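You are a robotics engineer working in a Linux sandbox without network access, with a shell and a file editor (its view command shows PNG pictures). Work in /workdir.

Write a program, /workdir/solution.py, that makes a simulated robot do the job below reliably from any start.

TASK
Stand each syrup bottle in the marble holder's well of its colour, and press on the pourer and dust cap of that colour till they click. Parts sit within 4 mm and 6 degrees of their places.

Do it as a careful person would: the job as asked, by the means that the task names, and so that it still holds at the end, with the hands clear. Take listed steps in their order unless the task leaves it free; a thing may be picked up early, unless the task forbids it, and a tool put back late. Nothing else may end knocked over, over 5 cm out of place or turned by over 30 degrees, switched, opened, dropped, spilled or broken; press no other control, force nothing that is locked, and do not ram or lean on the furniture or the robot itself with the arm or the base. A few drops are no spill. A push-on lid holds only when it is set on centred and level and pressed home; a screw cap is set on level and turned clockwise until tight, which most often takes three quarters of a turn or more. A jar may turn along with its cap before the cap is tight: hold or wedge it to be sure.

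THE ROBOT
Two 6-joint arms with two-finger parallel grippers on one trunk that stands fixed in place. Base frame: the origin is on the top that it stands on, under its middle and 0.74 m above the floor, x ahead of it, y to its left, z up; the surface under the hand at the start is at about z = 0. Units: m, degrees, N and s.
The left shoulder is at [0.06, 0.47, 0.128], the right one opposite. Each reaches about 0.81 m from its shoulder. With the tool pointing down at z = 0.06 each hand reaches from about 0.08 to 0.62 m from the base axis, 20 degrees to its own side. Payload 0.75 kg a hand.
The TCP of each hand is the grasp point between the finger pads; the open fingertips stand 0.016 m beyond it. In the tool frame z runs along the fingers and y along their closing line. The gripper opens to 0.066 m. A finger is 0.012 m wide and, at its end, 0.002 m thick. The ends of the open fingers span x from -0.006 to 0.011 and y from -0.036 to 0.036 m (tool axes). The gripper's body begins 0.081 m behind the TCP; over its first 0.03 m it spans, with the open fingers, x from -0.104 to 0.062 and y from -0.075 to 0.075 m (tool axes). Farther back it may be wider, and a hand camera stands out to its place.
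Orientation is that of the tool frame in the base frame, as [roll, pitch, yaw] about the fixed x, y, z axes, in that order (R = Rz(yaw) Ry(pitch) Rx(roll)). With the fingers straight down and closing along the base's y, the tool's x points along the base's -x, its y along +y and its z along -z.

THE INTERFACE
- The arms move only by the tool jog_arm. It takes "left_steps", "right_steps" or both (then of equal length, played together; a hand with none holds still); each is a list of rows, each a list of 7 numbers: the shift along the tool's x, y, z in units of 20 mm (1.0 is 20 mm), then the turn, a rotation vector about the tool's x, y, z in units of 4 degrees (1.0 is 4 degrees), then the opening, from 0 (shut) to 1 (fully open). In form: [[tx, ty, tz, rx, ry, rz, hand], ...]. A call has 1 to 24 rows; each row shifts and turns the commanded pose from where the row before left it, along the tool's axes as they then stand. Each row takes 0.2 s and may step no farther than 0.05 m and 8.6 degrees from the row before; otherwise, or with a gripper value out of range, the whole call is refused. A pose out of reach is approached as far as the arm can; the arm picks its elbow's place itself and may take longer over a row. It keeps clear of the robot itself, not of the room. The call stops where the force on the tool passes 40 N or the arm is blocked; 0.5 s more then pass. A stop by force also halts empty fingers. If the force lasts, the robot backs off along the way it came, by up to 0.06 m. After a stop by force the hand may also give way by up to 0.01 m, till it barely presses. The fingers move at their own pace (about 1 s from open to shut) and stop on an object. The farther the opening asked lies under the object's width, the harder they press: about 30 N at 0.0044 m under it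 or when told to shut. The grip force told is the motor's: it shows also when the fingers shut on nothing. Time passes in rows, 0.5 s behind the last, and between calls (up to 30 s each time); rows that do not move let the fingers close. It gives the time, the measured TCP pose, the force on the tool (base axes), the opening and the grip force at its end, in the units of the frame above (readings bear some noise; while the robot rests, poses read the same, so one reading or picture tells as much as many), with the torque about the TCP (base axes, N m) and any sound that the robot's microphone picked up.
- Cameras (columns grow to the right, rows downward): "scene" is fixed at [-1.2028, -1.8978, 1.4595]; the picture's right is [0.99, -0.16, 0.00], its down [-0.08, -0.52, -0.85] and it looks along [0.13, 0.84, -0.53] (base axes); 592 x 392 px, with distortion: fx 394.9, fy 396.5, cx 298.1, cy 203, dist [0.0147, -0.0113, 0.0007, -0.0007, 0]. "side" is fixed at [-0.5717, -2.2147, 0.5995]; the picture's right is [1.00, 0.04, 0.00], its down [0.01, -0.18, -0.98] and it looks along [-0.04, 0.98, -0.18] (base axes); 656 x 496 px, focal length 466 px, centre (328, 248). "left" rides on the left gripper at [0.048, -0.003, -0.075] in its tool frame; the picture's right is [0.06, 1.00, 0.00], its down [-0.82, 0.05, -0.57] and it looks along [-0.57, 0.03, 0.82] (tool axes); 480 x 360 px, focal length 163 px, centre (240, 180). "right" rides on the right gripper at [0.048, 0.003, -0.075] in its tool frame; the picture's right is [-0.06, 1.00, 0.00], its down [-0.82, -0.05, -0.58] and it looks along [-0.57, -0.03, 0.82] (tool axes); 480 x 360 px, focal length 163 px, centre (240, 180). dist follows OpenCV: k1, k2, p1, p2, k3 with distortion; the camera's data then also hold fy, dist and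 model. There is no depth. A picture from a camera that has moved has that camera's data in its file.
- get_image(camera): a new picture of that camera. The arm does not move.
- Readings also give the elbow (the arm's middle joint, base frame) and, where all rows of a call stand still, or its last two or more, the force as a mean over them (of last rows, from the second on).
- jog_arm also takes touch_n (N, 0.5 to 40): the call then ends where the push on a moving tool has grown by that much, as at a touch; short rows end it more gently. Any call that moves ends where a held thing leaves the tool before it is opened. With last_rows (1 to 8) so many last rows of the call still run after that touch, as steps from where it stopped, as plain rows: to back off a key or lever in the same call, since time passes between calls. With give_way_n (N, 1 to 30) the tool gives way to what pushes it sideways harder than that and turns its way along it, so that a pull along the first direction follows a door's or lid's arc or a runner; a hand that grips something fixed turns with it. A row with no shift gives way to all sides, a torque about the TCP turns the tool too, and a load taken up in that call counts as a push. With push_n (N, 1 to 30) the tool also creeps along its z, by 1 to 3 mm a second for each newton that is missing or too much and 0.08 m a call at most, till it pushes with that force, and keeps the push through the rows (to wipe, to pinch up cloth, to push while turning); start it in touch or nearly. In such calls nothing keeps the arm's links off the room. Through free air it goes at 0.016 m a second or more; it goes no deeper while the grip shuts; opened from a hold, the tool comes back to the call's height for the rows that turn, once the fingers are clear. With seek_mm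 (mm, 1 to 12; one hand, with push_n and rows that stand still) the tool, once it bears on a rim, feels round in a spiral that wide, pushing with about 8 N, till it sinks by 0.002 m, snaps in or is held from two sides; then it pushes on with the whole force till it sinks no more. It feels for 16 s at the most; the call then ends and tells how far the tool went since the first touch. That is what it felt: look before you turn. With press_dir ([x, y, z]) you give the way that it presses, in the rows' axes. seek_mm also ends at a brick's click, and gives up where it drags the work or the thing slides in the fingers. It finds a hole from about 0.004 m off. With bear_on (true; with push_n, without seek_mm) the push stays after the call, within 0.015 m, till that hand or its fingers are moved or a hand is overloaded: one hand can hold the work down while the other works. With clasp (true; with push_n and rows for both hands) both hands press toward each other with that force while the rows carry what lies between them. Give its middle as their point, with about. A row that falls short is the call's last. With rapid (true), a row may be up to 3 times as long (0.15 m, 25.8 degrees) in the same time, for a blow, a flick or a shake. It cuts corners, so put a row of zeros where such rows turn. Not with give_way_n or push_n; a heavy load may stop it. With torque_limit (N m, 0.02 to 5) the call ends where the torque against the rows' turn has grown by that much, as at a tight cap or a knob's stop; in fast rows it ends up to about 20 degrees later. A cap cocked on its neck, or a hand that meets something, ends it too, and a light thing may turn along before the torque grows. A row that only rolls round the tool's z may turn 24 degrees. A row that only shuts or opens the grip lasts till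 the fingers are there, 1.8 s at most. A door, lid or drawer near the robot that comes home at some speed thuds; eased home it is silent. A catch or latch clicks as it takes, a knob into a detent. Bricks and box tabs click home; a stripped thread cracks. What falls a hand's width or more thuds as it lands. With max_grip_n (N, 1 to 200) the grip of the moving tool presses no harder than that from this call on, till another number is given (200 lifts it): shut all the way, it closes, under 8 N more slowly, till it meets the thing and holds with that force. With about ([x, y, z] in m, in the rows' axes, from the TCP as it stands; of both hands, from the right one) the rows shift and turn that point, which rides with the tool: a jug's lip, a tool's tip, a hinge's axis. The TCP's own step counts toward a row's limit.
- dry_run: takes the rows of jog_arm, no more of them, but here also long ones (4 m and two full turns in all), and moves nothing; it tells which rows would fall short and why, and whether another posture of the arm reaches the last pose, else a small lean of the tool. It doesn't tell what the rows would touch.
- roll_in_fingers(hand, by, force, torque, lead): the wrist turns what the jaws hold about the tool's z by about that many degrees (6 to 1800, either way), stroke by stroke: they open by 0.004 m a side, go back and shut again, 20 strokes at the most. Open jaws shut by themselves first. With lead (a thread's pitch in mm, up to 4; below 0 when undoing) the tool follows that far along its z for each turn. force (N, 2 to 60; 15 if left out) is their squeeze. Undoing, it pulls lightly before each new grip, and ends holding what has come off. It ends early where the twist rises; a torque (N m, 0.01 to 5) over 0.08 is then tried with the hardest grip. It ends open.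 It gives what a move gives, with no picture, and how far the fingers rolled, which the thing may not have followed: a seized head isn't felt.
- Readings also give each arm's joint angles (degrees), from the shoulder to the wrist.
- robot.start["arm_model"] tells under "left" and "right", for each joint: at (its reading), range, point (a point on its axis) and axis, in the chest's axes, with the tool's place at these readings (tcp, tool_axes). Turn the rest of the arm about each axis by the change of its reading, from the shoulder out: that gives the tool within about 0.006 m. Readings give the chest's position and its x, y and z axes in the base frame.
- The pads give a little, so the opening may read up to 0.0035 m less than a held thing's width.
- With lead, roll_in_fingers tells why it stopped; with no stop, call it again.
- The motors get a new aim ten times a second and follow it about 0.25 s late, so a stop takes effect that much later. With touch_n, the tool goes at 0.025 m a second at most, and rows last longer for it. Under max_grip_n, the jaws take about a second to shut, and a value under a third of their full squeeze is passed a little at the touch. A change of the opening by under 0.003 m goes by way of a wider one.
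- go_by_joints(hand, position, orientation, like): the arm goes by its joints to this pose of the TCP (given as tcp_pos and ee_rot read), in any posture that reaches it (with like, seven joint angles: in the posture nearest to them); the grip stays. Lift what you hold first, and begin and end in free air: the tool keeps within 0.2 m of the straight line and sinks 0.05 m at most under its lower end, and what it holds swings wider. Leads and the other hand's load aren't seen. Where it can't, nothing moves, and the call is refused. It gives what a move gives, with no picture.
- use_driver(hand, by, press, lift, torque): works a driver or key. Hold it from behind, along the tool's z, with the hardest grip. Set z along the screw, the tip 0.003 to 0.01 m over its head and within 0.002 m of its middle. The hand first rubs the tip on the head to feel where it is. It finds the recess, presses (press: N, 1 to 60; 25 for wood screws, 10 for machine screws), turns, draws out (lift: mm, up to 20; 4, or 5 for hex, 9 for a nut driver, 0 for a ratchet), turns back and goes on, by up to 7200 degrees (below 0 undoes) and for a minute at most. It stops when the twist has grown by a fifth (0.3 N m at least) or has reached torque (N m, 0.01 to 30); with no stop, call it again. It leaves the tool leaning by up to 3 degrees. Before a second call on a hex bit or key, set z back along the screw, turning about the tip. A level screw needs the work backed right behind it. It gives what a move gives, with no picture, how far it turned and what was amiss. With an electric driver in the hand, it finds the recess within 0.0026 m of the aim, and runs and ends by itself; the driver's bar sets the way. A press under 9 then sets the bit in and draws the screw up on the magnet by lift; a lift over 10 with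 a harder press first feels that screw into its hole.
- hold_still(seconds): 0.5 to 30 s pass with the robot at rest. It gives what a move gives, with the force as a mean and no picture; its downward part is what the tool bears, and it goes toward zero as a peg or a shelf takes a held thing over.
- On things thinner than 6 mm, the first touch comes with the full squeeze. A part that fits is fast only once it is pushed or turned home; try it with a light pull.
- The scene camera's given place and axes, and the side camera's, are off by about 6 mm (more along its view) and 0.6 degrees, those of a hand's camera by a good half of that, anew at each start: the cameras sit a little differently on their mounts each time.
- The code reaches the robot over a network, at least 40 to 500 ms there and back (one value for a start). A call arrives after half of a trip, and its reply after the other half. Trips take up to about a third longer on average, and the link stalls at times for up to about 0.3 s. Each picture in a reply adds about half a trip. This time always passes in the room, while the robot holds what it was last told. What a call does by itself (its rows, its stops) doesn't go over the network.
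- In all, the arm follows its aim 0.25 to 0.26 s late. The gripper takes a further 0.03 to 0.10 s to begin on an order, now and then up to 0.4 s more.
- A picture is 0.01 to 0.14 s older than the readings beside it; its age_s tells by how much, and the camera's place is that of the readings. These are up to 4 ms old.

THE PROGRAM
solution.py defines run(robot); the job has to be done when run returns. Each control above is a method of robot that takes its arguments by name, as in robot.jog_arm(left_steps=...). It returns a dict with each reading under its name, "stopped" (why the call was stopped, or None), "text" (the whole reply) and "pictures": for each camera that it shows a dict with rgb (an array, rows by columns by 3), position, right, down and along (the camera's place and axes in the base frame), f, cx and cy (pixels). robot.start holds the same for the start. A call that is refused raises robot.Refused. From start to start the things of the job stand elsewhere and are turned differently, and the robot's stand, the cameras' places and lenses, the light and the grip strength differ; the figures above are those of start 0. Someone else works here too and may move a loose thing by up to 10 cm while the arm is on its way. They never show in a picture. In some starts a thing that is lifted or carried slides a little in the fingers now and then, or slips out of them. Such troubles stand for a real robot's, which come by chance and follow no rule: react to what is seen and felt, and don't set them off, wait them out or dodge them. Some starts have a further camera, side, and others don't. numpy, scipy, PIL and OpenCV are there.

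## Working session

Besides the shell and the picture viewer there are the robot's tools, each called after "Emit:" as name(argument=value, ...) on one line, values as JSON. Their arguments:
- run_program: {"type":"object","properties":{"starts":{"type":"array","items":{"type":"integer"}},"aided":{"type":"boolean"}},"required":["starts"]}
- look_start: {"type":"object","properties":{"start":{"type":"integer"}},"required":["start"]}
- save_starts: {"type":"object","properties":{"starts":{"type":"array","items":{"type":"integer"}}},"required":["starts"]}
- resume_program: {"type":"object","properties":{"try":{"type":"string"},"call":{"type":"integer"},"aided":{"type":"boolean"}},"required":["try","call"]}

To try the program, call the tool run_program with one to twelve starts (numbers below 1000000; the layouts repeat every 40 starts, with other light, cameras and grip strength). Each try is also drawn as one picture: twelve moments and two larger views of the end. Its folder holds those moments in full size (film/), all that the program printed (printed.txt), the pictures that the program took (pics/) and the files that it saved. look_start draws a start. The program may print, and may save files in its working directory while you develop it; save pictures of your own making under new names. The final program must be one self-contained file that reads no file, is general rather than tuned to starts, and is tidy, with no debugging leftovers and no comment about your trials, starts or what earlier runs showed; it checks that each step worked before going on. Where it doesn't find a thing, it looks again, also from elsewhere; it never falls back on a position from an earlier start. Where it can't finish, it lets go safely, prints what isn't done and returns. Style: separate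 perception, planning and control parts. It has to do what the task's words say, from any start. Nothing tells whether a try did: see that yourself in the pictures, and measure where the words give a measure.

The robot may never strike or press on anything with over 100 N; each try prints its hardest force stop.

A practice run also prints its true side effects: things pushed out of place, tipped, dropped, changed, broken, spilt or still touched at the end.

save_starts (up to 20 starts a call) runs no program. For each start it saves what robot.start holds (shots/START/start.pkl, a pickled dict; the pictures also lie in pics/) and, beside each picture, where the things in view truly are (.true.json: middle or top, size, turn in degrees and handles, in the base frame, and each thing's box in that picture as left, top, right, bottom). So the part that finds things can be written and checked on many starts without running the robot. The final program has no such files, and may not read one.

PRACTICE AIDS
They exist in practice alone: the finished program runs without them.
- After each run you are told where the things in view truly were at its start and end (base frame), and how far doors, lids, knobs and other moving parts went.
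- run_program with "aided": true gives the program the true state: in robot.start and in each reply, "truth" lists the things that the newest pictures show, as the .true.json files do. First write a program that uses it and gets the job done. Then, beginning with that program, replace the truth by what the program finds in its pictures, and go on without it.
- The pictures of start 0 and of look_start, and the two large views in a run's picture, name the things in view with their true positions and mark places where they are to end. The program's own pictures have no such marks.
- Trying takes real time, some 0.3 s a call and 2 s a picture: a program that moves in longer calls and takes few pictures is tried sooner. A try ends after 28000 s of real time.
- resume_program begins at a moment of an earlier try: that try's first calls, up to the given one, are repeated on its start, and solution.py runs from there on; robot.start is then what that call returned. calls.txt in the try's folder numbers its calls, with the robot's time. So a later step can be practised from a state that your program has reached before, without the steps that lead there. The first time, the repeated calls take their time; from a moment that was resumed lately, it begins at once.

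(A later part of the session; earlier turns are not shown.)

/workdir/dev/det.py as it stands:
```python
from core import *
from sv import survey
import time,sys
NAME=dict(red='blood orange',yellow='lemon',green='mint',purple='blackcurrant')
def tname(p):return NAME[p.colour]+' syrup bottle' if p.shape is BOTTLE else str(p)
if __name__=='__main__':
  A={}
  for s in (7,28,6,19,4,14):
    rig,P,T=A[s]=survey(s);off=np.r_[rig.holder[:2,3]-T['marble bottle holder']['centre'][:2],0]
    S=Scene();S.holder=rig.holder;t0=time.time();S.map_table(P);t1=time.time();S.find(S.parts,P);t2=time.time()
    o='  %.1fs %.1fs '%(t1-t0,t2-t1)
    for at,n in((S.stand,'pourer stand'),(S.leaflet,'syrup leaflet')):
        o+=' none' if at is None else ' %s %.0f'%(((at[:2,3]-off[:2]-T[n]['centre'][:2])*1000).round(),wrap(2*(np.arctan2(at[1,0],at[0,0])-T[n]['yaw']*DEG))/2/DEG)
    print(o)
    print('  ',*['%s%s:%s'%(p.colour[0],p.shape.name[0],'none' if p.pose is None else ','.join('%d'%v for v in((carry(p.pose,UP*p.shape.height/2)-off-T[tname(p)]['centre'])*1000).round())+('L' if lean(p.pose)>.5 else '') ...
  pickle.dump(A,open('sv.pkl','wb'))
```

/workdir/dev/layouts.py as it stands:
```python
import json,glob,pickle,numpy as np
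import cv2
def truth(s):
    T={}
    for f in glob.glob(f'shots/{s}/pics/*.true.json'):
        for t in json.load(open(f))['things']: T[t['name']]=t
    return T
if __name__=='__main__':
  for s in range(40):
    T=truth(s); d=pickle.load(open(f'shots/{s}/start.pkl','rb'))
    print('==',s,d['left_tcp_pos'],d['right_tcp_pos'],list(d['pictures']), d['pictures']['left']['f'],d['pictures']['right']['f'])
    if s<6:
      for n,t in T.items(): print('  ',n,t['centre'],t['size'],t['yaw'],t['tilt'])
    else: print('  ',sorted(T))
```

```bash
cd /workdir && cat src/c_parts.py src/d_scene.py
```

```text
# ---- the parts, whose outlines depend on where they are seen from ----

def contour(profile, eye, channel, group=3, spacing=0.0015):
    """The outline of a convex solid of revolution as it is seen from `eye`."""
    height, radius = np.asarray(profile, float).T
    out, bearing = np.hypot(eye[0], eye[1]) + 1e-9, np.arctan2(eye[1], eye[0])
    faces = np.vstack([[0, -1], unit(np.c_[np.diff(height), -np.diff(radius)]), [0, 1]])
    parts = []
    for i, (z, r) in enumerate(zip(height, radius)):
        rim = Outline.circle(UP * z, r, max(12, int(2 * np.pi * r / spacing)), channel, group)
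        facing = [n[0] * (rim.outward @ eye - r) + n[1] * (eye[2] - z) > 0 for n in faces[i:i + 2]]
        sharp = unit(faces[i] + faces[i + 1])
        rim.outward = sharp[0] * rim.outward + sharp[1] * UP
        parts.append(rim.where(facing[0] != facing[1]))
        n = faces[i + 1]
        cosine = (r - n[1] / n[0] * (eye[2] - z)) / out if n[0] > 1e-6 else 2
        for angle in bearing + np.array([-1, 1]) * np.arccos(cosine) if abs(cosine) < 1 else ():
            ray = np.array([np.cos(angle), np.sin(angle), 0])
            start, end = r * ray + UP * z, radius[i + 1] * ray + UP * height[i + 1]
            count = max(1, int(norm(np.cross(end - start, unit(eye - start))) / spacing))
            parts.append(Outline.line(start, end, n[0] * ray + n[1] * UP, count, channel, group))
    return Outline.join(parts)


def in_line_with(points, profile, eye, margin=0.0008):
    """Which points are seen in front of or behind a convex solid of revolution."""
    solid = rings(profile)
    view = along_axis(solid.mean(axis=0) - eye)
    distance = norm(solid.mean(axis=0) - eye)
    solid, points = ((p[:, :2] / p[:, 2:] * distance) for p in ((solid - eye) @ view, (points - eye) @ view))
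    hull = cv2.convexHull(solid.astype(np.float32))[:, 0]
    inward = unit(np.roll(hull, -1, axis=0) - hull) @ np.array([[0, 1], [-1, 0]])
    return (points @ inward.T - (hull * inward).sum(axis=1)).min(axis=1) > -margin


def bottle_outline(colour, eye):
    """The sides and the border lines of the label, and the mouth, which shows dark from above."""
    low, high = BAND
    label = contour(((low, BOTTLE.radius), (high, BOTTLE.radius)), eye, TINT[colour], spacing=0.002)
    parts = [label.where(abs(label.tangent[:, 2]) > 0.9)]
    for height, way in ((low, -1), (high, 1)):
        rim = Outline.circle(UP * height, BOTTLE.radius, 48, TINT[colour], 4)
        parts.append(rim.where((rim.outward * unit(eye - rim.points)).sum(axis=1) > 0.35))
        parts[-1].outward[:] = way * UP
    if unit(eye - UP * BOTTLE.height)[2] > 0.4:
        parts += [Outline.circle(UP * BOTTLE.height, NECK[-1][1], 40, -BRIGHTNESS, 5),
                  Outline.circle(UP * BOTTLE.height, BORE, 30, BRIGHTNESS, 6)]
    return Outline.join(parts)


def pourer_outline(colour, eye):
    parts = []
    for solid, channel, group, others in ((COLLAR, TINT[colour], 3, (BOSS, SPOUT)),
                                          (BOSS, TINT[colour], 3, (COLLAR, SPOUT)),
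                                          (CORK, -BRIGHTNESS, 4, (COLLAR,))):
        edge = contour(solid, eye, channel, group, spacing=0.001 if group == 3 else 0.002)
        parts.append(edge.where(~np.any([in_line_with(edge.points, other, eye) for other in others], axis=0)))
    return Outline.join(parts)


def cap_outline(colour, eye):
    return contour(THIMBLE, eye, TINT[colour], spacing=0.001)


def outline_of(part):
    draw = {BOTTLE: bottle_outline, POURER: pourer_outline, CAP: cap_outline}[part.shape]
    return lambda eye: draw(part.colour, eye)


def sight_held(picture, part, grip, spread, start=None, reaches=(3, 2, 1.5)):
    """The fit of a part in the fingers, in the tool frame."""
    view = (picture, picture.rig.mount(picture.side), picture.fingers())
    return fit_outline([view], outline_of(part), grip, spread, reaches, start)


def follow_held(picture, part, grip):
    """The part's pose in the tool frame now that it may have slid from `grip`, or None if unseen."""
    swing = np.cross([0, 1, 0], -part.shape.hold * grip[:3, 2])
    down = -picture.tool[2, :3] * [1, 0, 1]

    def spread(slide, twist):
        ways = np.array([np.r_[slide * unit(down), 0, 0, 0], np.r_[twist * swing, 0, twist, 0]])
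        return ways.T @ ways + np.diag([0.3 * slide, 0.0005, 0.3 * slide, 1 * DEG, 0.1 * DEG, 1 * DEG]) ** 2

    kept = sight_held(picture, part, grip, spread(0.0006, 1 * DEG))
    if kept.quality > 0.75:
        return kept.pose
    starts = [nudged(grip, np.r_[slide * unit(down) + twist * swing, 0, twist, 0])
              for slide in np.arange(-0.004, 0.013, 0.002) for twist in np.array([0, -10, 10, -22, 22]) * DEG]
    slid = max((sight_held(picture, part, grip, spread(0.005, 10 * DEG), start, (4, 2.5, 1.5)) for start in starts),
               key=lambda fit: fit.matched - 0.5 * fit.expected)
    best = slid if slid.quality > kept.quality + 0.12 else kept
    return best.pose if best.quality > 0.35 else None


def likeness(picture, camera, hidden, part, at, play=0.004):
    """How well a patch of the part's colour fills its silhouette, and how much this view counts."""
    relative = inverse(camera) @ at
    heart = carry(relative, part.shape.heart)
    if heart[2] < 0.03 or (abs(picture.pixels(heart) - picture.centre) > picture.centre).any():
        return 0.0, 0.0
    solids = part.shape.tinted + ((CORK,) if part.shape is POURER else ())
    clouds = [picture.pixels(carry(relative, rings(solid, 12))) for solid in solids]
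    low, high = np.vstack(clouds).min(axis=0), np.vstack(clouds).max(axis=0)
    if (high - low).max() > 400:
        return 0.0, 0.0
    shift, rim = int(np.ceil(play * picture.focal / heart[2])), 2 + int(0.2 * (high - low).min())
    origin = np.floor(low) - rim
    width, height = (high - origin).astype(int) + rim + 2
    model = np.zeros((height, width), np.uint8)
    for value, cloud in reversed(list(enumerate(clouds))):
        cv2.fillConvexPoly(model, cv2.convexHull(np.round((cloud - origin) * 16).astype(np.int32)),
                           1 if value < len(part.shape.tinted) else 2, shift=4)
    grid = np.dstack(np.meshgrid(np.arange(-shift, width + shift), np.arange(-shift, height + shift))) + origin
    known, classes = picture.sample(hidden, grid, outside=1) == 0, picture.sample(picture.classes, grid)

    def overlap(found, drawn):
        return cv2.matchTemplate((found & known).astype(np.float32), drawn.astype(np.float32), cv2.TM_CCORR)

    coloured, body = classes == CLASS[part.colour], model == 1
    shared, visible = overlap(coloured, body), overlap(known, body)
    around = cv2.dilate(body.astype(np.uint8), np.ones((2 * rim + 1,) * 2)) > 0
    score = shared / np.maximum(visible + overlap(coloured, around) - shared, 0.4 * body.sum() + 1)
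    if part.shape is POURER:
        cork = overlap(known, model == 2)
        score *= 1 - 0.4 * (cork - overlap(classes == CLASS["dark"], model == 2)) / (cork + 0.15 * body.sum() + 1)
    share = visible[shift, shift] / max(body.sum(), 1)
    sharpness = min(1.0, 2 * part.shape.radius * picture.focal / norm(heart) / 12)
    return float(score.max()), float(np.clip(2 * share - 0.8, 0, 1)) * sharpness


# ---- the scene: where the holder, the furniture and the parts are ----

def box_distance(points, at, size):
    """Signed distances from a box that stands on the z = 0 of its pose."""
    beyond = abs(carry(inverse(at), points) - UP * size[2] / 2) - np.asarray(size) / 2
    return norm(np.maximum(beyond, 0)) + np.minimum(beyond.max(axis=-1), 0)


class TableMap:
    """What the pictures show at each spot of the table."""

    CELL, LOW, HIGH = 0.005, np.array([-0.2, -0.8]), np.array([0.85, 0.8])

    def __init__(self, pictures):
        x, y = np.meshgrid(*(np.arange(a, b, self.CELL) for a, b in zip(self.LOW, self.HIGH)), indexing="ij")
        self.spots = np.dstack([x, y, 0 * x])
        self.floor, self.raised = (self.shares(pictures, height) for height in (0, STAND_SIZE[2]))

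    def shares(self, pictures, height):
        """The share of the views in which each spot at this height shows as wood, white or dark."""
        views = []
        for picture in pictures:
            camera = picture.camera
            seen = carry(inverse(camera), self.spots + UP * height)
            pixels = picture.pixels(seen)
            clear = picture.sample(cv2.dilate(picture.hand(), np.ones((9, 9))), pixels, outside=1) == 0
            clear &= (seen[..., 2] > 0.02) & (norm(seen) < 2.5 * camera[2, 3])
            views.append(np.where(clear, picture.sample(picture.classes, pixels), 255))
        count = np.maximum((np.array(views) != 255).sum(axis=0), 1)
        return {name: (np.array(views) == CLASS[name]).sum(axis=0) / count for name in ("wood", "white", "dark")}

    def bare(self, margin):
        """The spots with nothing but table round them."""
        wood = (self.floor["wood"] > 0.4).astype(np.uint8)
        return self.spots[cv2.distanceTransform(wood, cv2.DIST_L2, 3) * self.CELL > margin]

    def rectangle(self, evidence, size, headings, open_back=False):
        """The pose at which a rectangle best covers the evidence while its border avoids it."""
        reach = int(norm(size[:2]) / 2 / self.CELL) + 6
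        offsets = self.CELL * np.dstack(np.meshgrid(*[np.arange(-reach, reach + 1)] * 2, indexing="ij"))
        best = (0.35, None)
        for heading in headings:
            local = offsets @ turn(2, heading)[:2, :2]
            beyond = (abs(local) - size[:2] / 2).max(axis=-1)
            kernel = np.clip(-beyond / self.CELL * 2, -1, 1) * (beyond < 0.015) * np.where(beyond > -0.015, 1, 0.4)
            kernel *= local[..., 1] < 0 if open_back else 1
            score = cv2.filter2D(evidence.astype(np.float32), -1, kernel / abs(kernel).sum(),
                                 borderType=cv2.BORDER_CONSTANT)
            if score.max() > best[0]:
                best = (score.max(), pose(self.spots.reshape(-1, 3)[score.argmax()], turn(2, heading)))
        return best[1]

    def stand(self):
        wood = np.maximum(self.floor["wood"], self.raised["wood"])
        evidence = np.clip(self.raised["dark"] - 3 * wood - 2 * self.raised["white"], -1, 1)
        return self.rectangle(evidence, STAND_SIZE, np.arange(0, 180, 2) * DEG)

    def leaflet(self):
        evidence = np.clip(np.minimum(2 * self.floor["white"], 1) - 3 * self.floor["wood"], -1, 1)
        return self.rectangle(evidence, LEAFLET_SIZE, np.arange(-130, -50, 1.5) * DEG, open_back=True)


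class Scene:
    def __init__(self):
        self.holder = self.stand = self.leaflet = self.table = None
        self.parts = []
        for colour in COLOURS:
            base = None
            for shape in SHAPES:
                base = Part(shape, colour, base)
                self.parts.append(base)

    def map_table(self, pictures):
        self.table = TableMap(pictures)
        self.stand, self.leaflet = self.table.stand(), self.table.leaflet()

    def home(self, part):
        """The pose in which a part is to end."""
        if part.base is None:
            return pose(carry(self.holder, well_middle(part.colour)) - UP * WELL_DEPTH)
        return pose(part.base.pose[:3, 3] + UP * part.shape.seat)

    def blocks(self):
        """The poses and sizes of the things that parts may stand on."""
        return [(at, size) for at, size in ((self.holder, HOLDER_SIZE), (self.stand, STAND_SIZE)) if at is not None]

    def placed(self, but=()):
        return [part for part in self.parts if part.pose is not None and part not in but]

    def paint_part(self, picture, mask, part):
        for solid in part.shape.solids:
            picture.paint(mask, carry(inverse(picture.camera) @ part.pose, rings(solid)))

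    def view(self, picture, point, but=()):
        """A picture with its camera's pose and a mask of what may hide a point from it."""
        camera, mask = picture.camera, picture.hand()
        eye = camera[:3, 3]
        for part in self.placed(but):
            if norm(carry(part.pose, UP * part.shape.height / 2) - eye) < norm(point - eye):
                self.paint_part(picture, mask, part)
        for at, size in self.blocks():
            if box_distance(np.linspace(eye, point, 60), at, size).min() < -0.003:
                picture.paint(mask, carry(inverse(camera) @ at, corners(size)))
        return picture, camera, mask

    def colour_view(self, picture, part):
        """A picture with its camera's pose and a mask of what else may show the part's colour."""
        camera, mask = picture.camera, picture.hand()
        for other in self.placed(but=[part]):
            if other.colour == part.colour:
                self.paint_part(picture, mask, other)
        x, y = np.diag([LABEL_SIZE[0] + 0.004, LABEL_SIZE[1] + 0.012, 0])[:2] / 2
        label = label_middle(part.colour) + np.array([x + y, x - y, y - x, -x - y])
        picture.paint(mask, carry(inverse(camera) @ self.holder, np.vstack([label, label[1::2] * [1, 1, 0]])))
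        if self.leaflet is not None:
            u, v = np.meshgrid(np.linspace(-0.5, 0.5, 9), np.linspace(0.03, 1, 9))
            face = np.dstack([u * LEAFLET_SIZE[0], v * LEAFLET_SETBACK - LEAFLET_SIZE[1] / 2, v * LEAFLET_SIZE[2]])
            picture.paint(mask, carry(inverse(camera) @ self.leaflet, face.reshape(-1, 3)))
        return picture, camera, cv2.dilate(mask, np.ones((3, 3)))

    def supports(self, spot, play=0.012):
        """The heights at which a thing may rest at a spot."""
        heights = [0.0]
        for at, size in self.blocks():
            beyond = (abs(carry(inverse(at), spot)[:2]) - size[:2] / 2).max()
            if beyond < play:
                heights = [size[2]] + (heights if beyond > -play else [])
        return heights

    def guesses(self, part, views):
        """The poses of a part that the patches of its colour suggest, the likeliest first."""
        shape, found = part.shape, []
        upright = [np.eye(3)]
        lying = [turn(2, heading) @ turn(1, np.pi / 2) for heading in np.arange(0, 360, 40) * DEG]
        patches = [(view, pixels) for view in views for pixels in view[0].blobs(part.colour, 10, view[2])]
        for (view, pixels), height, attitudes in itertools.product(
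                sorted(patches, key=lambda p: -len(p[1])), (0.0, STAND_SIZE[2], HOLDER_SIZE[2]), (upright, lying)):
            picture, camera, _ = view
            heart = picture.on_plane(pixels.mean(axis=0), height + (shape.radius if attitudes is lying else shape.heart[2]))
            area = len(pixels) * (carry(inverse(camera), heart)[2] / picture.focal) ** 2
            known = any(score > 0.55 and norm(heart - spot) < 0.004 and kind is attitudes for score, _, spot, kind in found)
            if (not known and height in self.supports(heart) and 0.7 < area / shape.radius ** 2 < 16
                    and (heart[:2] > TableMap.LOW).all() and (heart[:2] < TableMap.HIGH).all()):
                poses = [pose(heart - attitude @ shape.heart, attitude) for attitude in attitudes]
                found.append(max(((likeness(*view, part, at)[0], at, heart, attitudes) for at in poses), key=lambda g: g[0]))
        return [at for score, at, _, _ in sorted(found, key=lambda g: -g[0])[:16] if score > 0.3]

    def candidates(self, part, pictures):
        """Poses at which the pictures agree that a part may be: each with its score and best pictures."""
        views, found = [self.colour_view(picture, part) for picture in pictures], []
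        for at in self.guesses(part, views):
            scores, weights = np.array([likeness(*view, part, at) for view in views]).T
            score = weights @ (scores - 0.35) * (1 if lean(at) < 0.1 else 0.85)
            if score > 0.12:
                found.append((score, at, [pictures[i] for i in np.argsort(-scores * weights)[:3] if weights[i] > 0]))
        return found

    def measure(self, part, pictures, guess, sideways=0.008, upward=0.003, reaches=(6, 4, 3, 2, 1.5)):
        """Fit a resting part to its edges in the pictures.

        A first picture leaves the distance open, so with several the fit begins all along its ray.
        """
        turns = [0.02] * 3 if lean(guess) < 0.5 else [3, 3, 20]
        spread = np.r_[sideways, sideways, upward, np.array(turns) * DEG]
        heart = carry(guess, part.shape.heart)
        views = [self.view(picture, heart, but=[part]) for picture in pictures]
        start = guess
        if len(views) > 1:
            ray = unit(heart - views[0][1][:3, 3])
            start = max((fit_outline(views, outline_of(part), guess, spread, (4, 2), shifted(guess, ray * step))
                         for step in np.arange(-4, 5) * upward), key=lambda fit: fit.matched).pose
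            reaches = (2, 1.5)
        return fit_outline(views, outline_of(part), guess, spread, reaches, start)

    def recognise(self, part, picture):
        """The fit of a part that the picture shows about where it was last seen, or None."""
        view, heart = self.colour_view(picture, part), carry(part.pose, part.shape.heart)
        guesses = [part.pose] + [shifted(part.pose, picture.on_plane(pixels.mean(axis=0), heart[2]) - heart)
                                 for pixels in picture.blobs(part.colour, 10, view[2])]
        fits = [self.measure(part, [picture], at) for at in guesses if norm((at - part.pose)[:3, 3]) < 0.02]
        fits = [fit for fit in fits if fit.quality > 0.5 and fit.matched > 12
                and likeness(*view, part, fit.pose, 0.001)[0] > (0.15 if part.shape is BOTTLE else 0.5)]
        return max(fits, key=lambda fit: fit.matched, default=None)

    def find(self, parts, pictures):
        """Give poses to as many of the parts as the pictures show, each patch to one part only."""
        for part in parts:
            part.pose = None
        for colour in COLOURS:
            rivals = [part for part in parts if part.colour == colour]

            def worth(choice):
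                hearts = [carry(c[1], part.shape.heart) for part, c in zip(rivals, choice) if c]
                clash = any(norm((a - b)[:2]) < 0.025 for a, b in itertools.combinations(hearts, 2))
                return -1 if clash else sum(np.sqrt(c[0]) for c in choice if c)

            options = [self.candidates(part, pictures) + [None] for part in rivals]
            for part, choice in zip(rivals, max(itertools.product(*options), key=worth)):
                if choice:
                    fit = self.measure(part, choice[2], choice[1], upward=0.002, reaches=(3, 2, 1.5))
                    part.pose = fit.pose if fit.quality > 0.45 else choice[1]
```

```bash
cd /workdir && cat src/e_plan.py dev/pl.py dev/core.py
```

```text
# ======================================================================================
# PLANNING: which arm takes a part, how it holds it, and the way there
# ======================================================================================

PAD = np.array([0.003, 0.0, 0.009])  # where the pads bear, in the tool frame
FINGER_ROOM = 0.026                  # how much wider than a part the fingers open
HOVER = 0.032                        # how far over its goal the hand steadies itself
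COMPLIANCE = 1 / np.array([55.0, 200.0, 180.0, 13.0, 38.0, 10.0])  # of each joint, in radians per N m
TILTS = np.array([-55, -45, -35, -10, 0, 10, 18, 26, 34, 42, 50, 58]) * DEG
YAWS = np.arange(0, 360, 12) * DEG


def surface(low, high, spacing):
    """Points on the faces of a box."""
    points = np.array(list(itertools.product(*(np.linspace(a, b, max(2, round((b - a) / spacing) + 1))
                                               for a, b in zip(low, high)))))
    return points[((points == low) | (points == high)).any(axis=1)]


FINGER = np.vstack([np.linspace(a, b, 8) for a, b in (
    ([0.009, 0.001, 0.016], [0.022, 0.024, -0.04]), ([-0.002, 0.001, 0.016], [-0.022, 0.024, -0.045]),
    ([0.009, 0.0, 0.016], [0.02, 0.002, -0.04]), ([-0.002, 0.0, 0.016], [-0.021, 0.004, -0.045]))]
    + [surface([-0.022, 0.004, -0.075], [0.028, 0.028, -0.052], 0.024)])
PALM = np.vstack([surface([-0.025, -0.075, -0.12], [0.025, 0.075, -0.081], 0.019),
                  surface([-0.104, -0.023, -0.14], [-0.04, 0.023, -0.081], 0.021),
                  surface([0.04, -0.023, -0.125], [0.064, 0.023, -0.073], 0.021)])
LIMB_RADIUS = 0.045


def limb_points(arm, q):
    """Points along the middle of the hand, the forearm and the upper arm."""
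    elbow, wrist, _, tool = arm.links(q)
    return np.stack([a + share * (b - a) for a, b, shares in (
        (wrist, tool[..., :3, 3], (0, 0.15, 0.3)), (wrist, elbow, np.arange(1, 9) / 8),
        (elbow, arm.shoulder, (0.15, 0.3, 0.45))) for share in shares], axis=-2)


def grip_pose(shape, tilt, yaw):
    """The tool's pose in the frame of a part that it holds."""
    matrix = turn(2, yaw) @ turn(1, np.pi - tilt)
    return pose(UP * shape.hold - matrix @ PAD, matrix)


def lookout(tool):
    """The pose from which a goal is looked at before the hand goes down to it."""
    return shifted(tool, 0.066 * UP - 0.035 * tool[..., :3, 2])


def lever(arm, q):
    """How the heights of the elbow, the wrist and the tool change with each joint."""
    elbow, wrist, _, tool = arm.links(np.asarray(q)[..., None, :] + 1e-5 * np.eye(7, 6, -1))
    return [(z[..., 1:] - z[..., :1]) / 1e-5 for z in (elbow[..., 2], wrist[..., 2], tool[..., 2, 3])]


class Obstacles:
    """Signed distances from everything that one arm must not touch."""

    def __init__(self, scene, rig, side, other_joints, but=(), standing_on=None):
        other = SIDES[1 - SIDES.index(side)]
        self.scene, self.floor = scene, 0.0
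        self.boxes = scene.blocks()
        if standing_on is not None:  # the fingers have to come near what the part stands on
            self.floor = -0.01
            self.boxes = [(at, size - 0.01 * UP * (abs(size[2] - standing_on) < 0.008)) for at, size in self.boxes]
        self.drums = [(part.pose, solid[0][0], solid[-1][0], max(0.006, max(r for _, r in solid)))
                      for part in scene.placed(but) for solid in part.shape.solids]
        self.drums += [(np.eye(4), 0, 0.035, 0.056), (np.eye(4), 0, 0.085, 0.042),
                       (pose([0.01, 0, 0.04], turn(1, -12 * DEG)), 0, 0.9, 0.024)]  # the mast
        for arm in rig.arms.values():
            foot = pose(arm.shoulder * [1, 1, 0])
            self.drums += [(foot, 0, 0.025, 0.104), (foot, 0, 0.08, 0.075), (foot, 0, 0.16, 0.055)]
        self.other = np.vstack([limb_points(rig.arms[other], other_joints),
                                carry(rig.tool(other, other_joints), PALM[::12] * [0.6, 0.6, 0.7])])

    def distance(self, points):
        flat = points.reshape(-1, 3)
        nearest = np.minimum(flat[:, 2] - self.floor, cKDTree(self.other).query(flat, distance_upper_bound=0.2)[0] - 0.07)
        for at, size in self.boxes:
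            near = flat[:, 2] < size[2] + 0.06
            nearest[near] = np.minimum(nearest[near], box_distance(flat[near], at, size))
        if self.scene.leaflet is not None:
            face = unit([0, -LEAFLET_SIZE[2], LEAFLET_SETBACK])
            over_face = (carry(inverse(self.scene.leaflet), flat) + [0, LEAFLET_SIZE[1] / 2, 0]) @ face
            nearest = np.minimum(nearest, np.maximum(box_distance(flat, self.scene.leaflet, LEAFLET_SIZE), over_face) - 0.004)
        for at, low, high, radius in self.drums:
            reach = high + radius + 0.06
            near = (abs(flat[:, 0] - at[0, 3]) < reach) & (abs(flat[:, 1] - at[1, 3]) < reach) & (flat[:, 2] < at[2, 3] + reach)
            x, y, z = carry(inverse(at), flat[near]).T
            out, up = np.hypot(x, y) - radius, np.maximum(low - z, z - high)
            inside = np.minimum(np.maximum(out, up), 0)
            nearest[near] = np.minimum(nearest[near], np.hypot(np.maximum(out, 0), np.maximum(up, 0)) + inside)
        return nearest.reshape(points.shape[:-1])


class Reach:
    """What one arm can do among the obstacles, with a given opening and load."""

    def __init__(self, rig, side, obstacles, opening, held=None):
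        self.rig, self.side, self.arm, self.obstacles, self.held = rig, side, rig.arms[side], obstacles, held
        finger = FINGER + [0, opening / 2, 0]
        self.points = np.vstack([finger, finger * [1, -1, 1], PALM])
        if held:
            shape, grip = held
            self.points = np.vstack([self.points] + [carry(grip, rings(np.vstack([solid, np.mean(solid[:2], axis=0)]), 10))
                                                     for solid in shape.solids])

    def clearance(self, q):
        hand = self.obstacles.distance(carry(self.rig.tool(self.side, q), self.points)).min(axis=-1)
        return np.minimum(hand, self.obstacles.distance(limb_points(self.arm, q)).min(axis=-1) - LIMB_RADIUS)

    def costs(self, tools, pressing=False):
        """How awkward it is to go down to each tool pose; infinite where it cannot be done."""
        stages = np.stack([tools, shifted(tools, HOVER * UP), shifted(tools, 0.055 * UP), lookout(tools)])
        q = self.rig.joints(self.side, stages)
        slack = self.arm.slack(q).min(axis=0)
        usable = (slack > 0) & (abs(q - q[0]).max(axis=(0, 2)) < 50 * DEG)
        cost, q = np.full(len(tools), np.inf), q[:, usable]
        if usable.any():
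            room = self.clearance(q[[0, 1, 3]]).min(axis=0)
            arms = lever(self.arm, q[0])[2]
            bend = norm((COMPLIANCE * arms)[:, 3:]) * 10 / DEG
            cost[usable] = np.where(room < 0.002, np.inf, (
                (np.maximum(0.02 - room, 0) / 0.007) ** 2 + (np.maximum(14 - slack[usable] / DEG, 0) / 10) ** 2
                + (q[0, :, 3] / (90 * DEG)) ** 2 + (q[0, :, 5] / (140 * DEG)) ** 2
                + ((COMPLIANCE * arms ** 2).sum(axis=1) / 0.003) ** 2 + pressing * (bend / 3) ** 2))
        return cost

    def straight(self, start, tool):
        """Joint angles along the straight line from joint angles to a tool pose."""
        here = self.rig.tool(self.side, start)
        step = difference(tool, here)
        return self.rig.joints(self.side, np.array([nudged(here, share * step) for share in np.linspace(0, 1, 9)]))

    def sweep(self, start, goal, level):
        """Joint angles from one posture to another, never lower than the line between their heights."""
        share = np.linspace(0, 1, 33)[:, None]
        q = start + share * (goal - start)
        if not level:
            return q
        tools = self.rig.tool(self.side, q)
        tools[:, 2, 3] = np.linspace(tools[0, 2, 3], tools[-1, 2, 3], len(q))
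        if self.held and self.held[0] is BOTTLE:
            axes = tools[:, :3, :3] @ self.held[1][:3, 2]
            wanted = unit(axes[0] + share * (axes[-1] - axes[0]))
            tools[:, :3, :3] = Rotation.from_rotvec(np.cross(axes, wanted)).as_matrix() @ tools[:, :3, :3]
        return self.rig.joints(self.side, tools)

    def raised(self, q, height):
        """The way up from a posture to a height, drawing in where the arm is too short for it."""
        tool = self.rig.tool(self.side, q)
        inward = unit((self.arm.shoulder - tool[:3, 3]) * [1, 1, 0])
        for drawn in (0, 0.02, 0.05, 0.09):
            way = self.straight(q, shifted(tool, UP * (height - tool[2, 3]) + drawn * inward))
            if self.smooth(way):
                return way
        return None

    def smooth(self, way):
        """Whether the arm can follow the way; it may be near a limit where the way ends."""
        slack = self.arm.slack(way)
        return slack.min() > min(0, slack[0], slack[-1]) - 1 * DEG and slack.min() > -8 * DEG and (
            abs(np.diff(way, axis=0)).max() < 20 * DEG)

    def passable(self, legs, margin):
        if not all(leg is not None and self.smooth(leg) for leg in legs):
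            return False
        way = np.vstack(legs)
        tools = self.rig.tool(self.side, way)
        if self.held and self.held[0] is BOTTLE:
            upright = (tools[:, 2, :3] @ self.held[1][:3, 2])
            if upright.min() < min(np.cos(15 * DEG), upright[0] - 0.02):
                return False
        room = self.clearance(way)
        ends = [room[i] - 0.003 + 0.25 * norm(tools[:, :3, 3] - tools[i, :3, 3]) for i in (0, -1)]
        return (room > np.minimum(margin, np.minimum(*ends))).all()

    def route(self, start, goal, margin=0.025):
        """The legs of the lowest clear way between two postures, or None."""
        low, high = sorted(self.rig.tool(self.side, np.array([start, goal]))[:, 2, 3])
        for margin, height in itertools.product((margin, margin / 2), np.r_[0, np.arange(low + 0.03, 0.42, 0.03)]):
            up, down = (self.raised(q, height) if self.rig.tool(self.side, q)[2, 3] < height else np.array([q, q])
                        for q in (start, goal))
            for level in (True, False) if up is not None and down is not None else ():
                legs = [up, self.sweep(up[-1], down[-1], level), down[::-1]]
                if self.passable(legs, margin):
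                    return [leg for leg in legs if abs(leg[-1] - leg[0]).max() > 1e-6]
        return None

    def detour(self, start, goal):
        """A route by way of a posture high over the table, or None."""
        tool = self.rig.tool(self.side, start)
        for radius, share, swivel in itertools.product((0.36, 0.46, 0.27), (0.5, 0.0, 1.0), (0, 0.7, -0.7)):
            bearing = start[0] + share * (goal[0] - start[0])
            heading = np.arctan2(-tool[0, 1], tool[1, 1])
            via = self.rig.joints(self.side, pose(
                self.arm.shoulder * [1, 1, 0] + turn(2, bearing) @ [radius, 0, 0.3], turn(2, bearing + swivel - heading) @ tool[:3, :3]))
            if self.arm.slack(via) > 5 * DEG and self.clearance(via) > 0.03:
                first = self.route(start, via)
                second = first and self.route(via, goal)
                if second:
                    return first + second
        return None


@dataclass
class Move:
    """One arm's part in getting a part home: the tool's pose at the grasp and where the part goes."""
    side: str
    grasp: np.ndarray
    goal: np.ndarray
    final: bool
    cost: float


class Planner:
    RELAY_COST = 7.0

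    def __init__(self, scene, rig, joints_of):
        self.scene, self.rig, self.joints_of = scene, rig, joints_of
        self.failures = []  # tool poses that went badly, to be shunned next time

    def reach(self, side, opening, held=None, but=(), standing_on=None):
        other = self.joints_of(SIDES[1 - SIDES.index(side)])
        return Reach(self.rig, side, Obstacles(self.scene, self.rig, side, other, but, standing_on), opening, held)

    def costs(self, side, part, tools, support, pressing=False):
        """The costs of tool poses at which the open fingers are round a part."""
        but = [part] + ([part.base, part.base.base] if part.base and support > 0.08 else [])
        cost = self.reach(side, part.shape.width + FINGER_ROOM, but=but, standing_on=support).costs(tools, pressing)
        for failed_side, failed in self.failures:
            alike = (norm(tools[:, :3, 3] - failed[:3, 3]) < 0.03) & (norm((tools - failed)[:, :3, :3].reshape(-1, 9)) < 0.6)
            cost += 2.0 * alike * (failed_side == side)
        return cost

    def grasps(self, side, part, at):
        """For each tilt in the hand: the cheapest tool pose to take a resting part with, and its cost."""
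        shape, lying = part.shape, lean(at) > 0.5
        support = min(carry(at, rings(np.vstack(shape.solids)))[:, 2])
        if lying:
            across = unit(np.cross(UP, at[:3, 2]))
            at = pose(at[:3, 3], np.c_[np.cross(across, at[:3, 2]), across, at[:3, 2]])
        tilts, yaws = np.meshgrid(TILTS, np.array([0, np.pi]) if lying else YAWS, indexing="ij")
        tools = at @ grip_pose(shape, tilts.ravel(), yaws.ravel())
        tips = carry(tools, FINGER[[0, 8]])[..., 2].min(axis=1)
        tools = shifted(tools, np.maximum(support + 0.003 - tips, 0)[:, None] * UP)
        slope = np.arccos(-tools[:, 2, 2])
        cost = np.full(len(tools), np.inf)
        usable = (slope < 60 * DEG) & (lying | (tilts.ravel() > -20 * DEG))
        cost[usable] = self.costs(side, part, tools[usable], support) + (slope[usable] / (45 * DEG)) ** 2
        best = cost.reshape(tilts.shape).argmin(axis=1) + np.arange(len(TILTS)) * tilts.shape[1]
        return tools[best], cost[best]

    def settings(self, side, part, grips, goal, final):
        """For each pose of the tool on a part: the cheapest tool pose to set it at a goal, and its cost."""
        tools = (goal @ pose([0, 0, 0], turn(2, YAWS)) @ grips[:, None]).reshape(-1, 4, 4)
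        cost = self.costs(side, part, tools, goal[2, 3], final and part.shape is not BOTTLE)
        best = cost.reshape(len(grips), -1).argmin(axis=1) + np.arange(len(grips)) * len(YAWS)
        return tools[best], cost[best]

    def homing(self, side, part):
        """For each tilt in the hand: the cost of putting a part home."""
        cost, usable = np.full(len(TILTS), np.inf), TILTS > -20 * DEG
        cost[usable] = self.settings(side, part, grip_pose(part.shape, TILTS[usable], 0), self.scene.home(part), True)[1]
        return cost + ((TILTS - 12 * DEG) / (28 * DEG)) ** 2

    def spots(self, part, side, taker):
        """Free spots on the table where one arm may stand a part for another to take it."""
        spots = self.scene.table.bare(0.035)
        spots = spots[(spots[:, 0] > 0.1) & (spots[:, 0] < 0.5)][::7]
        obstacles = self.reach(side, 0, but=[part]).obstacles
        obstacles.floor = -1
        room = np.minimum(obstacles.distance(spots + 0.02 * UP), obstacles.distance(spots + 0.08 * UP))
        score = (np.maximum(0.085 - room, 0) / 0.03) ** 2 + sum(
            ((norm((spots - self.rig.arms[s].shoulder)[:, :2]) - 0.4) / 0.11) ** 2 for s in (side, taker))
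        score += norm(spots - (part.pose if part.pose is not None else self.rig.tool(side, self.joints_of(side)))[:3, 3])
        chosen = []
        for i in np.argsort(score):
            if len(chosen) < 3 and room[i] > 0.04 and all(norm(spots[i] - spot[:3, 3]) > 0.07 for spot in chosen):
                chosen.append(pose(spots[i]))
        return chosen

    def plan(self, part):
        """The best next move for a resting part: straight home or by way of the table; or None."""
        grasps = {side: self.grasps(side, part, part.pose) for side in SIDES}
        homing = {side: self.homing(side, part) for side in SIDES}
        moves = []

        def offer(side, cost, goal, final):
            cost = grasps[side][1] + cost
            if np.isfinite(cost.min()):
                moves.append(Move(side, grasps[side][0][cost.argmin()], goal, final, cost.min()))

        for side in SIDES:
            offer(side, homing[side], self.scene.home(part), True)
        giver, taker = min(SIDES, key=lambda s: grasps[s][1].min()), min(SIDES, key=lambda s: homing[s].min())
        least = grasps[giver][1].min() + homing[taker].min() + self.RELAY_COST
        if np.isfinite(least) and all(move.cost > least for move in moves):
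            for spot in self.spots(part, giver, taker):
                onward = (self.grasps(taker, part, spot)[1] + homing[taker]).min()
                setting = self.settings(giver, part, grip_pose(part.shape, TILTS, 0), spot, False)[1]
                offer(giver, setting + onward + self.RELAY_COST, spot, False)
        return min(moves, key=lambda move: move.cost, default=None)

    def viewpoints(self, side, target, count, seen, heights=(0.2, 0.27), tilts=(-10, 40)):
        """Postures, as unlike each other and those `seen` as may be, that have a target in clear view."""
        rng, arm = np.random.default_rng(len(seen)), self.rig.arms[side]
        bearing = np.arctan2(*(target - arm.shoulder)[1::-1])
        turns = turn(2, bearing + rng.uniform(-75, 75, 500) * DEG) @ turn(1, np.pi - rng.uniform(*tilts, 500) * DEG)
        cameras = pose([0, 0, 0], turns) @ self.rig.mount(side)
        rays = np.einsum("nij,nj->ni", cameras[:, :3, :3], rng.uniform([-0.4, -0.75, 1], [0.4, -0.35, 1], (500, 3)))
        drop = rng.uniform(*heights, 500) + cameras[:, 2, 3] - target[2]
        q = self.rig.joints(side, pose(target - cameras[:, :3, 3] + rays * (drop / rays[:, 2])[:, None], turns))
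        q = q[(arm.slack(q) > 6 * DEG) & (abs(q[:, 0]) < 130 * DEG)]
        q = q[self.reach(side, FULL_OPENING).clearance(q) > 0.04] if len(q) else q
        chosen = []
        while len(chosen) < min(count, len(q)):
            chosen.append(q[norm(q[:, None] - np.array(list(seen) + chosen)).min(axis=1).argmax()])
        return chosen

    def overlook(self, side, inward, radius, height, tilt=0, swivel=0):
        """A posture over the table, by its bearing from the shoulder toward the other arm, in degrees."""
        way = -DEG if side == "left" else DEG
        place = self.rig.arms[side].shoulder * [1, 1, 0] + turn(2, way * inward) @ [radius, 0, height]
        return self.rig.joints(side, pose(place, turn(2, way * (inward + swivel)) @ turn(1, np.pi - tilt * DEG)))
from core import *
from det import tname
import time,sys,os
from layouts import truth
A=pickle.load(open('sv.pkl','rb'));os.chdir('/workdir')
class Tab:
    def bare(s,m):
        x,y=np.meshgrid(np.arange(-.1,.6,.005),np.arange(-.5,.5,.005),indexing='ij');return np.dstack([x,y,0*x]).reshape(-1,3)
def scene_of(s):
    T=A[s][2] if s in A else truth(s);S=Scene();S.table=Tab()
    at=lambda n:pose(np.r_[T[n]['centre'][:2],0],turn(2,T[n]['yaw']*DEG)) if n in T else None
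    S.holder,S.stand,S.leaflet=at('marble bottle holder'),at('pourer stand'),at('syrup leaflet')
    for p in S.parts:
        t=T.get(tname(p))
        if t:
            R=np.eye(3) if t['centre'][2]>.02 else turn(2,s*1.3)@turn(1,np.pi/2);p.pose=pose(t['centre']-R@UP*p.shape.height/2,R)
    return S
for s in eval(sys.argv[1]):
    S=scene_of(s);rig=Rig(start_of(s));Q={};PL=Planner(S,rig,lambda h:Q[h]);park={h:PL.overlook(h,0,.25,.3) for h in SIDES};Q.update(park);o=[];t0=time.time()
    for sh in SHAPES:
        todo=[p for p in S.parts if p.shape is sh]
        while todo:
            for p in todo:
                if p.pose is None:p.pose=S.home(p);p.done=True
            todo=[p for p in todo if not p.done]
            M=[(PL.plan(p),p) for p in todo];ok=[x for x in M if x[0]]
            if not ok:
                for p in todo:o.append('FAIL '+str(p));p.pose=S.home(p)
                break
            m,p=min(ok,key=lambda x:x[0].cost);h=m.side;oth=SIDES[1-SIDES.index(h)];Q[oth]=park[oth];fl=''
            def go(q,held=None,w=.05):
                global fl
                R=PL.reach(h,w,held);r=R.route(Q[h],q)
                if r is None:
                    r=R.detour(Q[h],q);fl+='D' if r else '!'
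                Q[h]=q;return r
            go(rig.joints(h,lookout(m.grasp)));g=inverse(m.grasp)@p.pose;ly=lean(p.pose)>.5;p.pose=None
            T,c=PL.settings(h,p,inverse(g)[None],m.goal,m.final);r=go(rig.joints(h,lookout(T[0])),(sh,g),sh.width)
            p.pose=m.goal;p.done=m.final
            o.append('%s%s%d:%.0f%s%s'%(h[0].upper(),'_' if ly else '',round(np.arcsin(-inverse(g)[2,0]*-1)/DEG) if 0 else round(np.arccos(-T[0,2,2])/DEG),m.cost,'' if m.final else '>',fl))
            if len(o)>25:break
        o.append('|')
    print(s,'%.0fs'%(time.time()-t0),*o,flush=True)
import glob,sys
def source(pats='abcdefgh'):
    return ''.join(open(f).read() for f in sorted(glob.glob('/workdir/src/*.py')) if f.split('/')[-1][0] in pats)
open('/workdir/dev/_all.py','w').write(source())
from _all import *
import pickle
from util import load,pics,sheet,img
def start_of(s): return pickle.load(open(f'/workdir/shots/{s}/start.pkl','rb'))
def bgr(p,g=1): return np.clip((p.rgb[...,::-1]/255.)**(1/g)*255,0,255).astype(np.uint8).copy()
PAL=np.array([[0,0,0],[0,0,255],[0,255,255],[0,200,0],[200,0,160],[70,100,140],[230,230,230],[60,60,60]],np.uint8)
```

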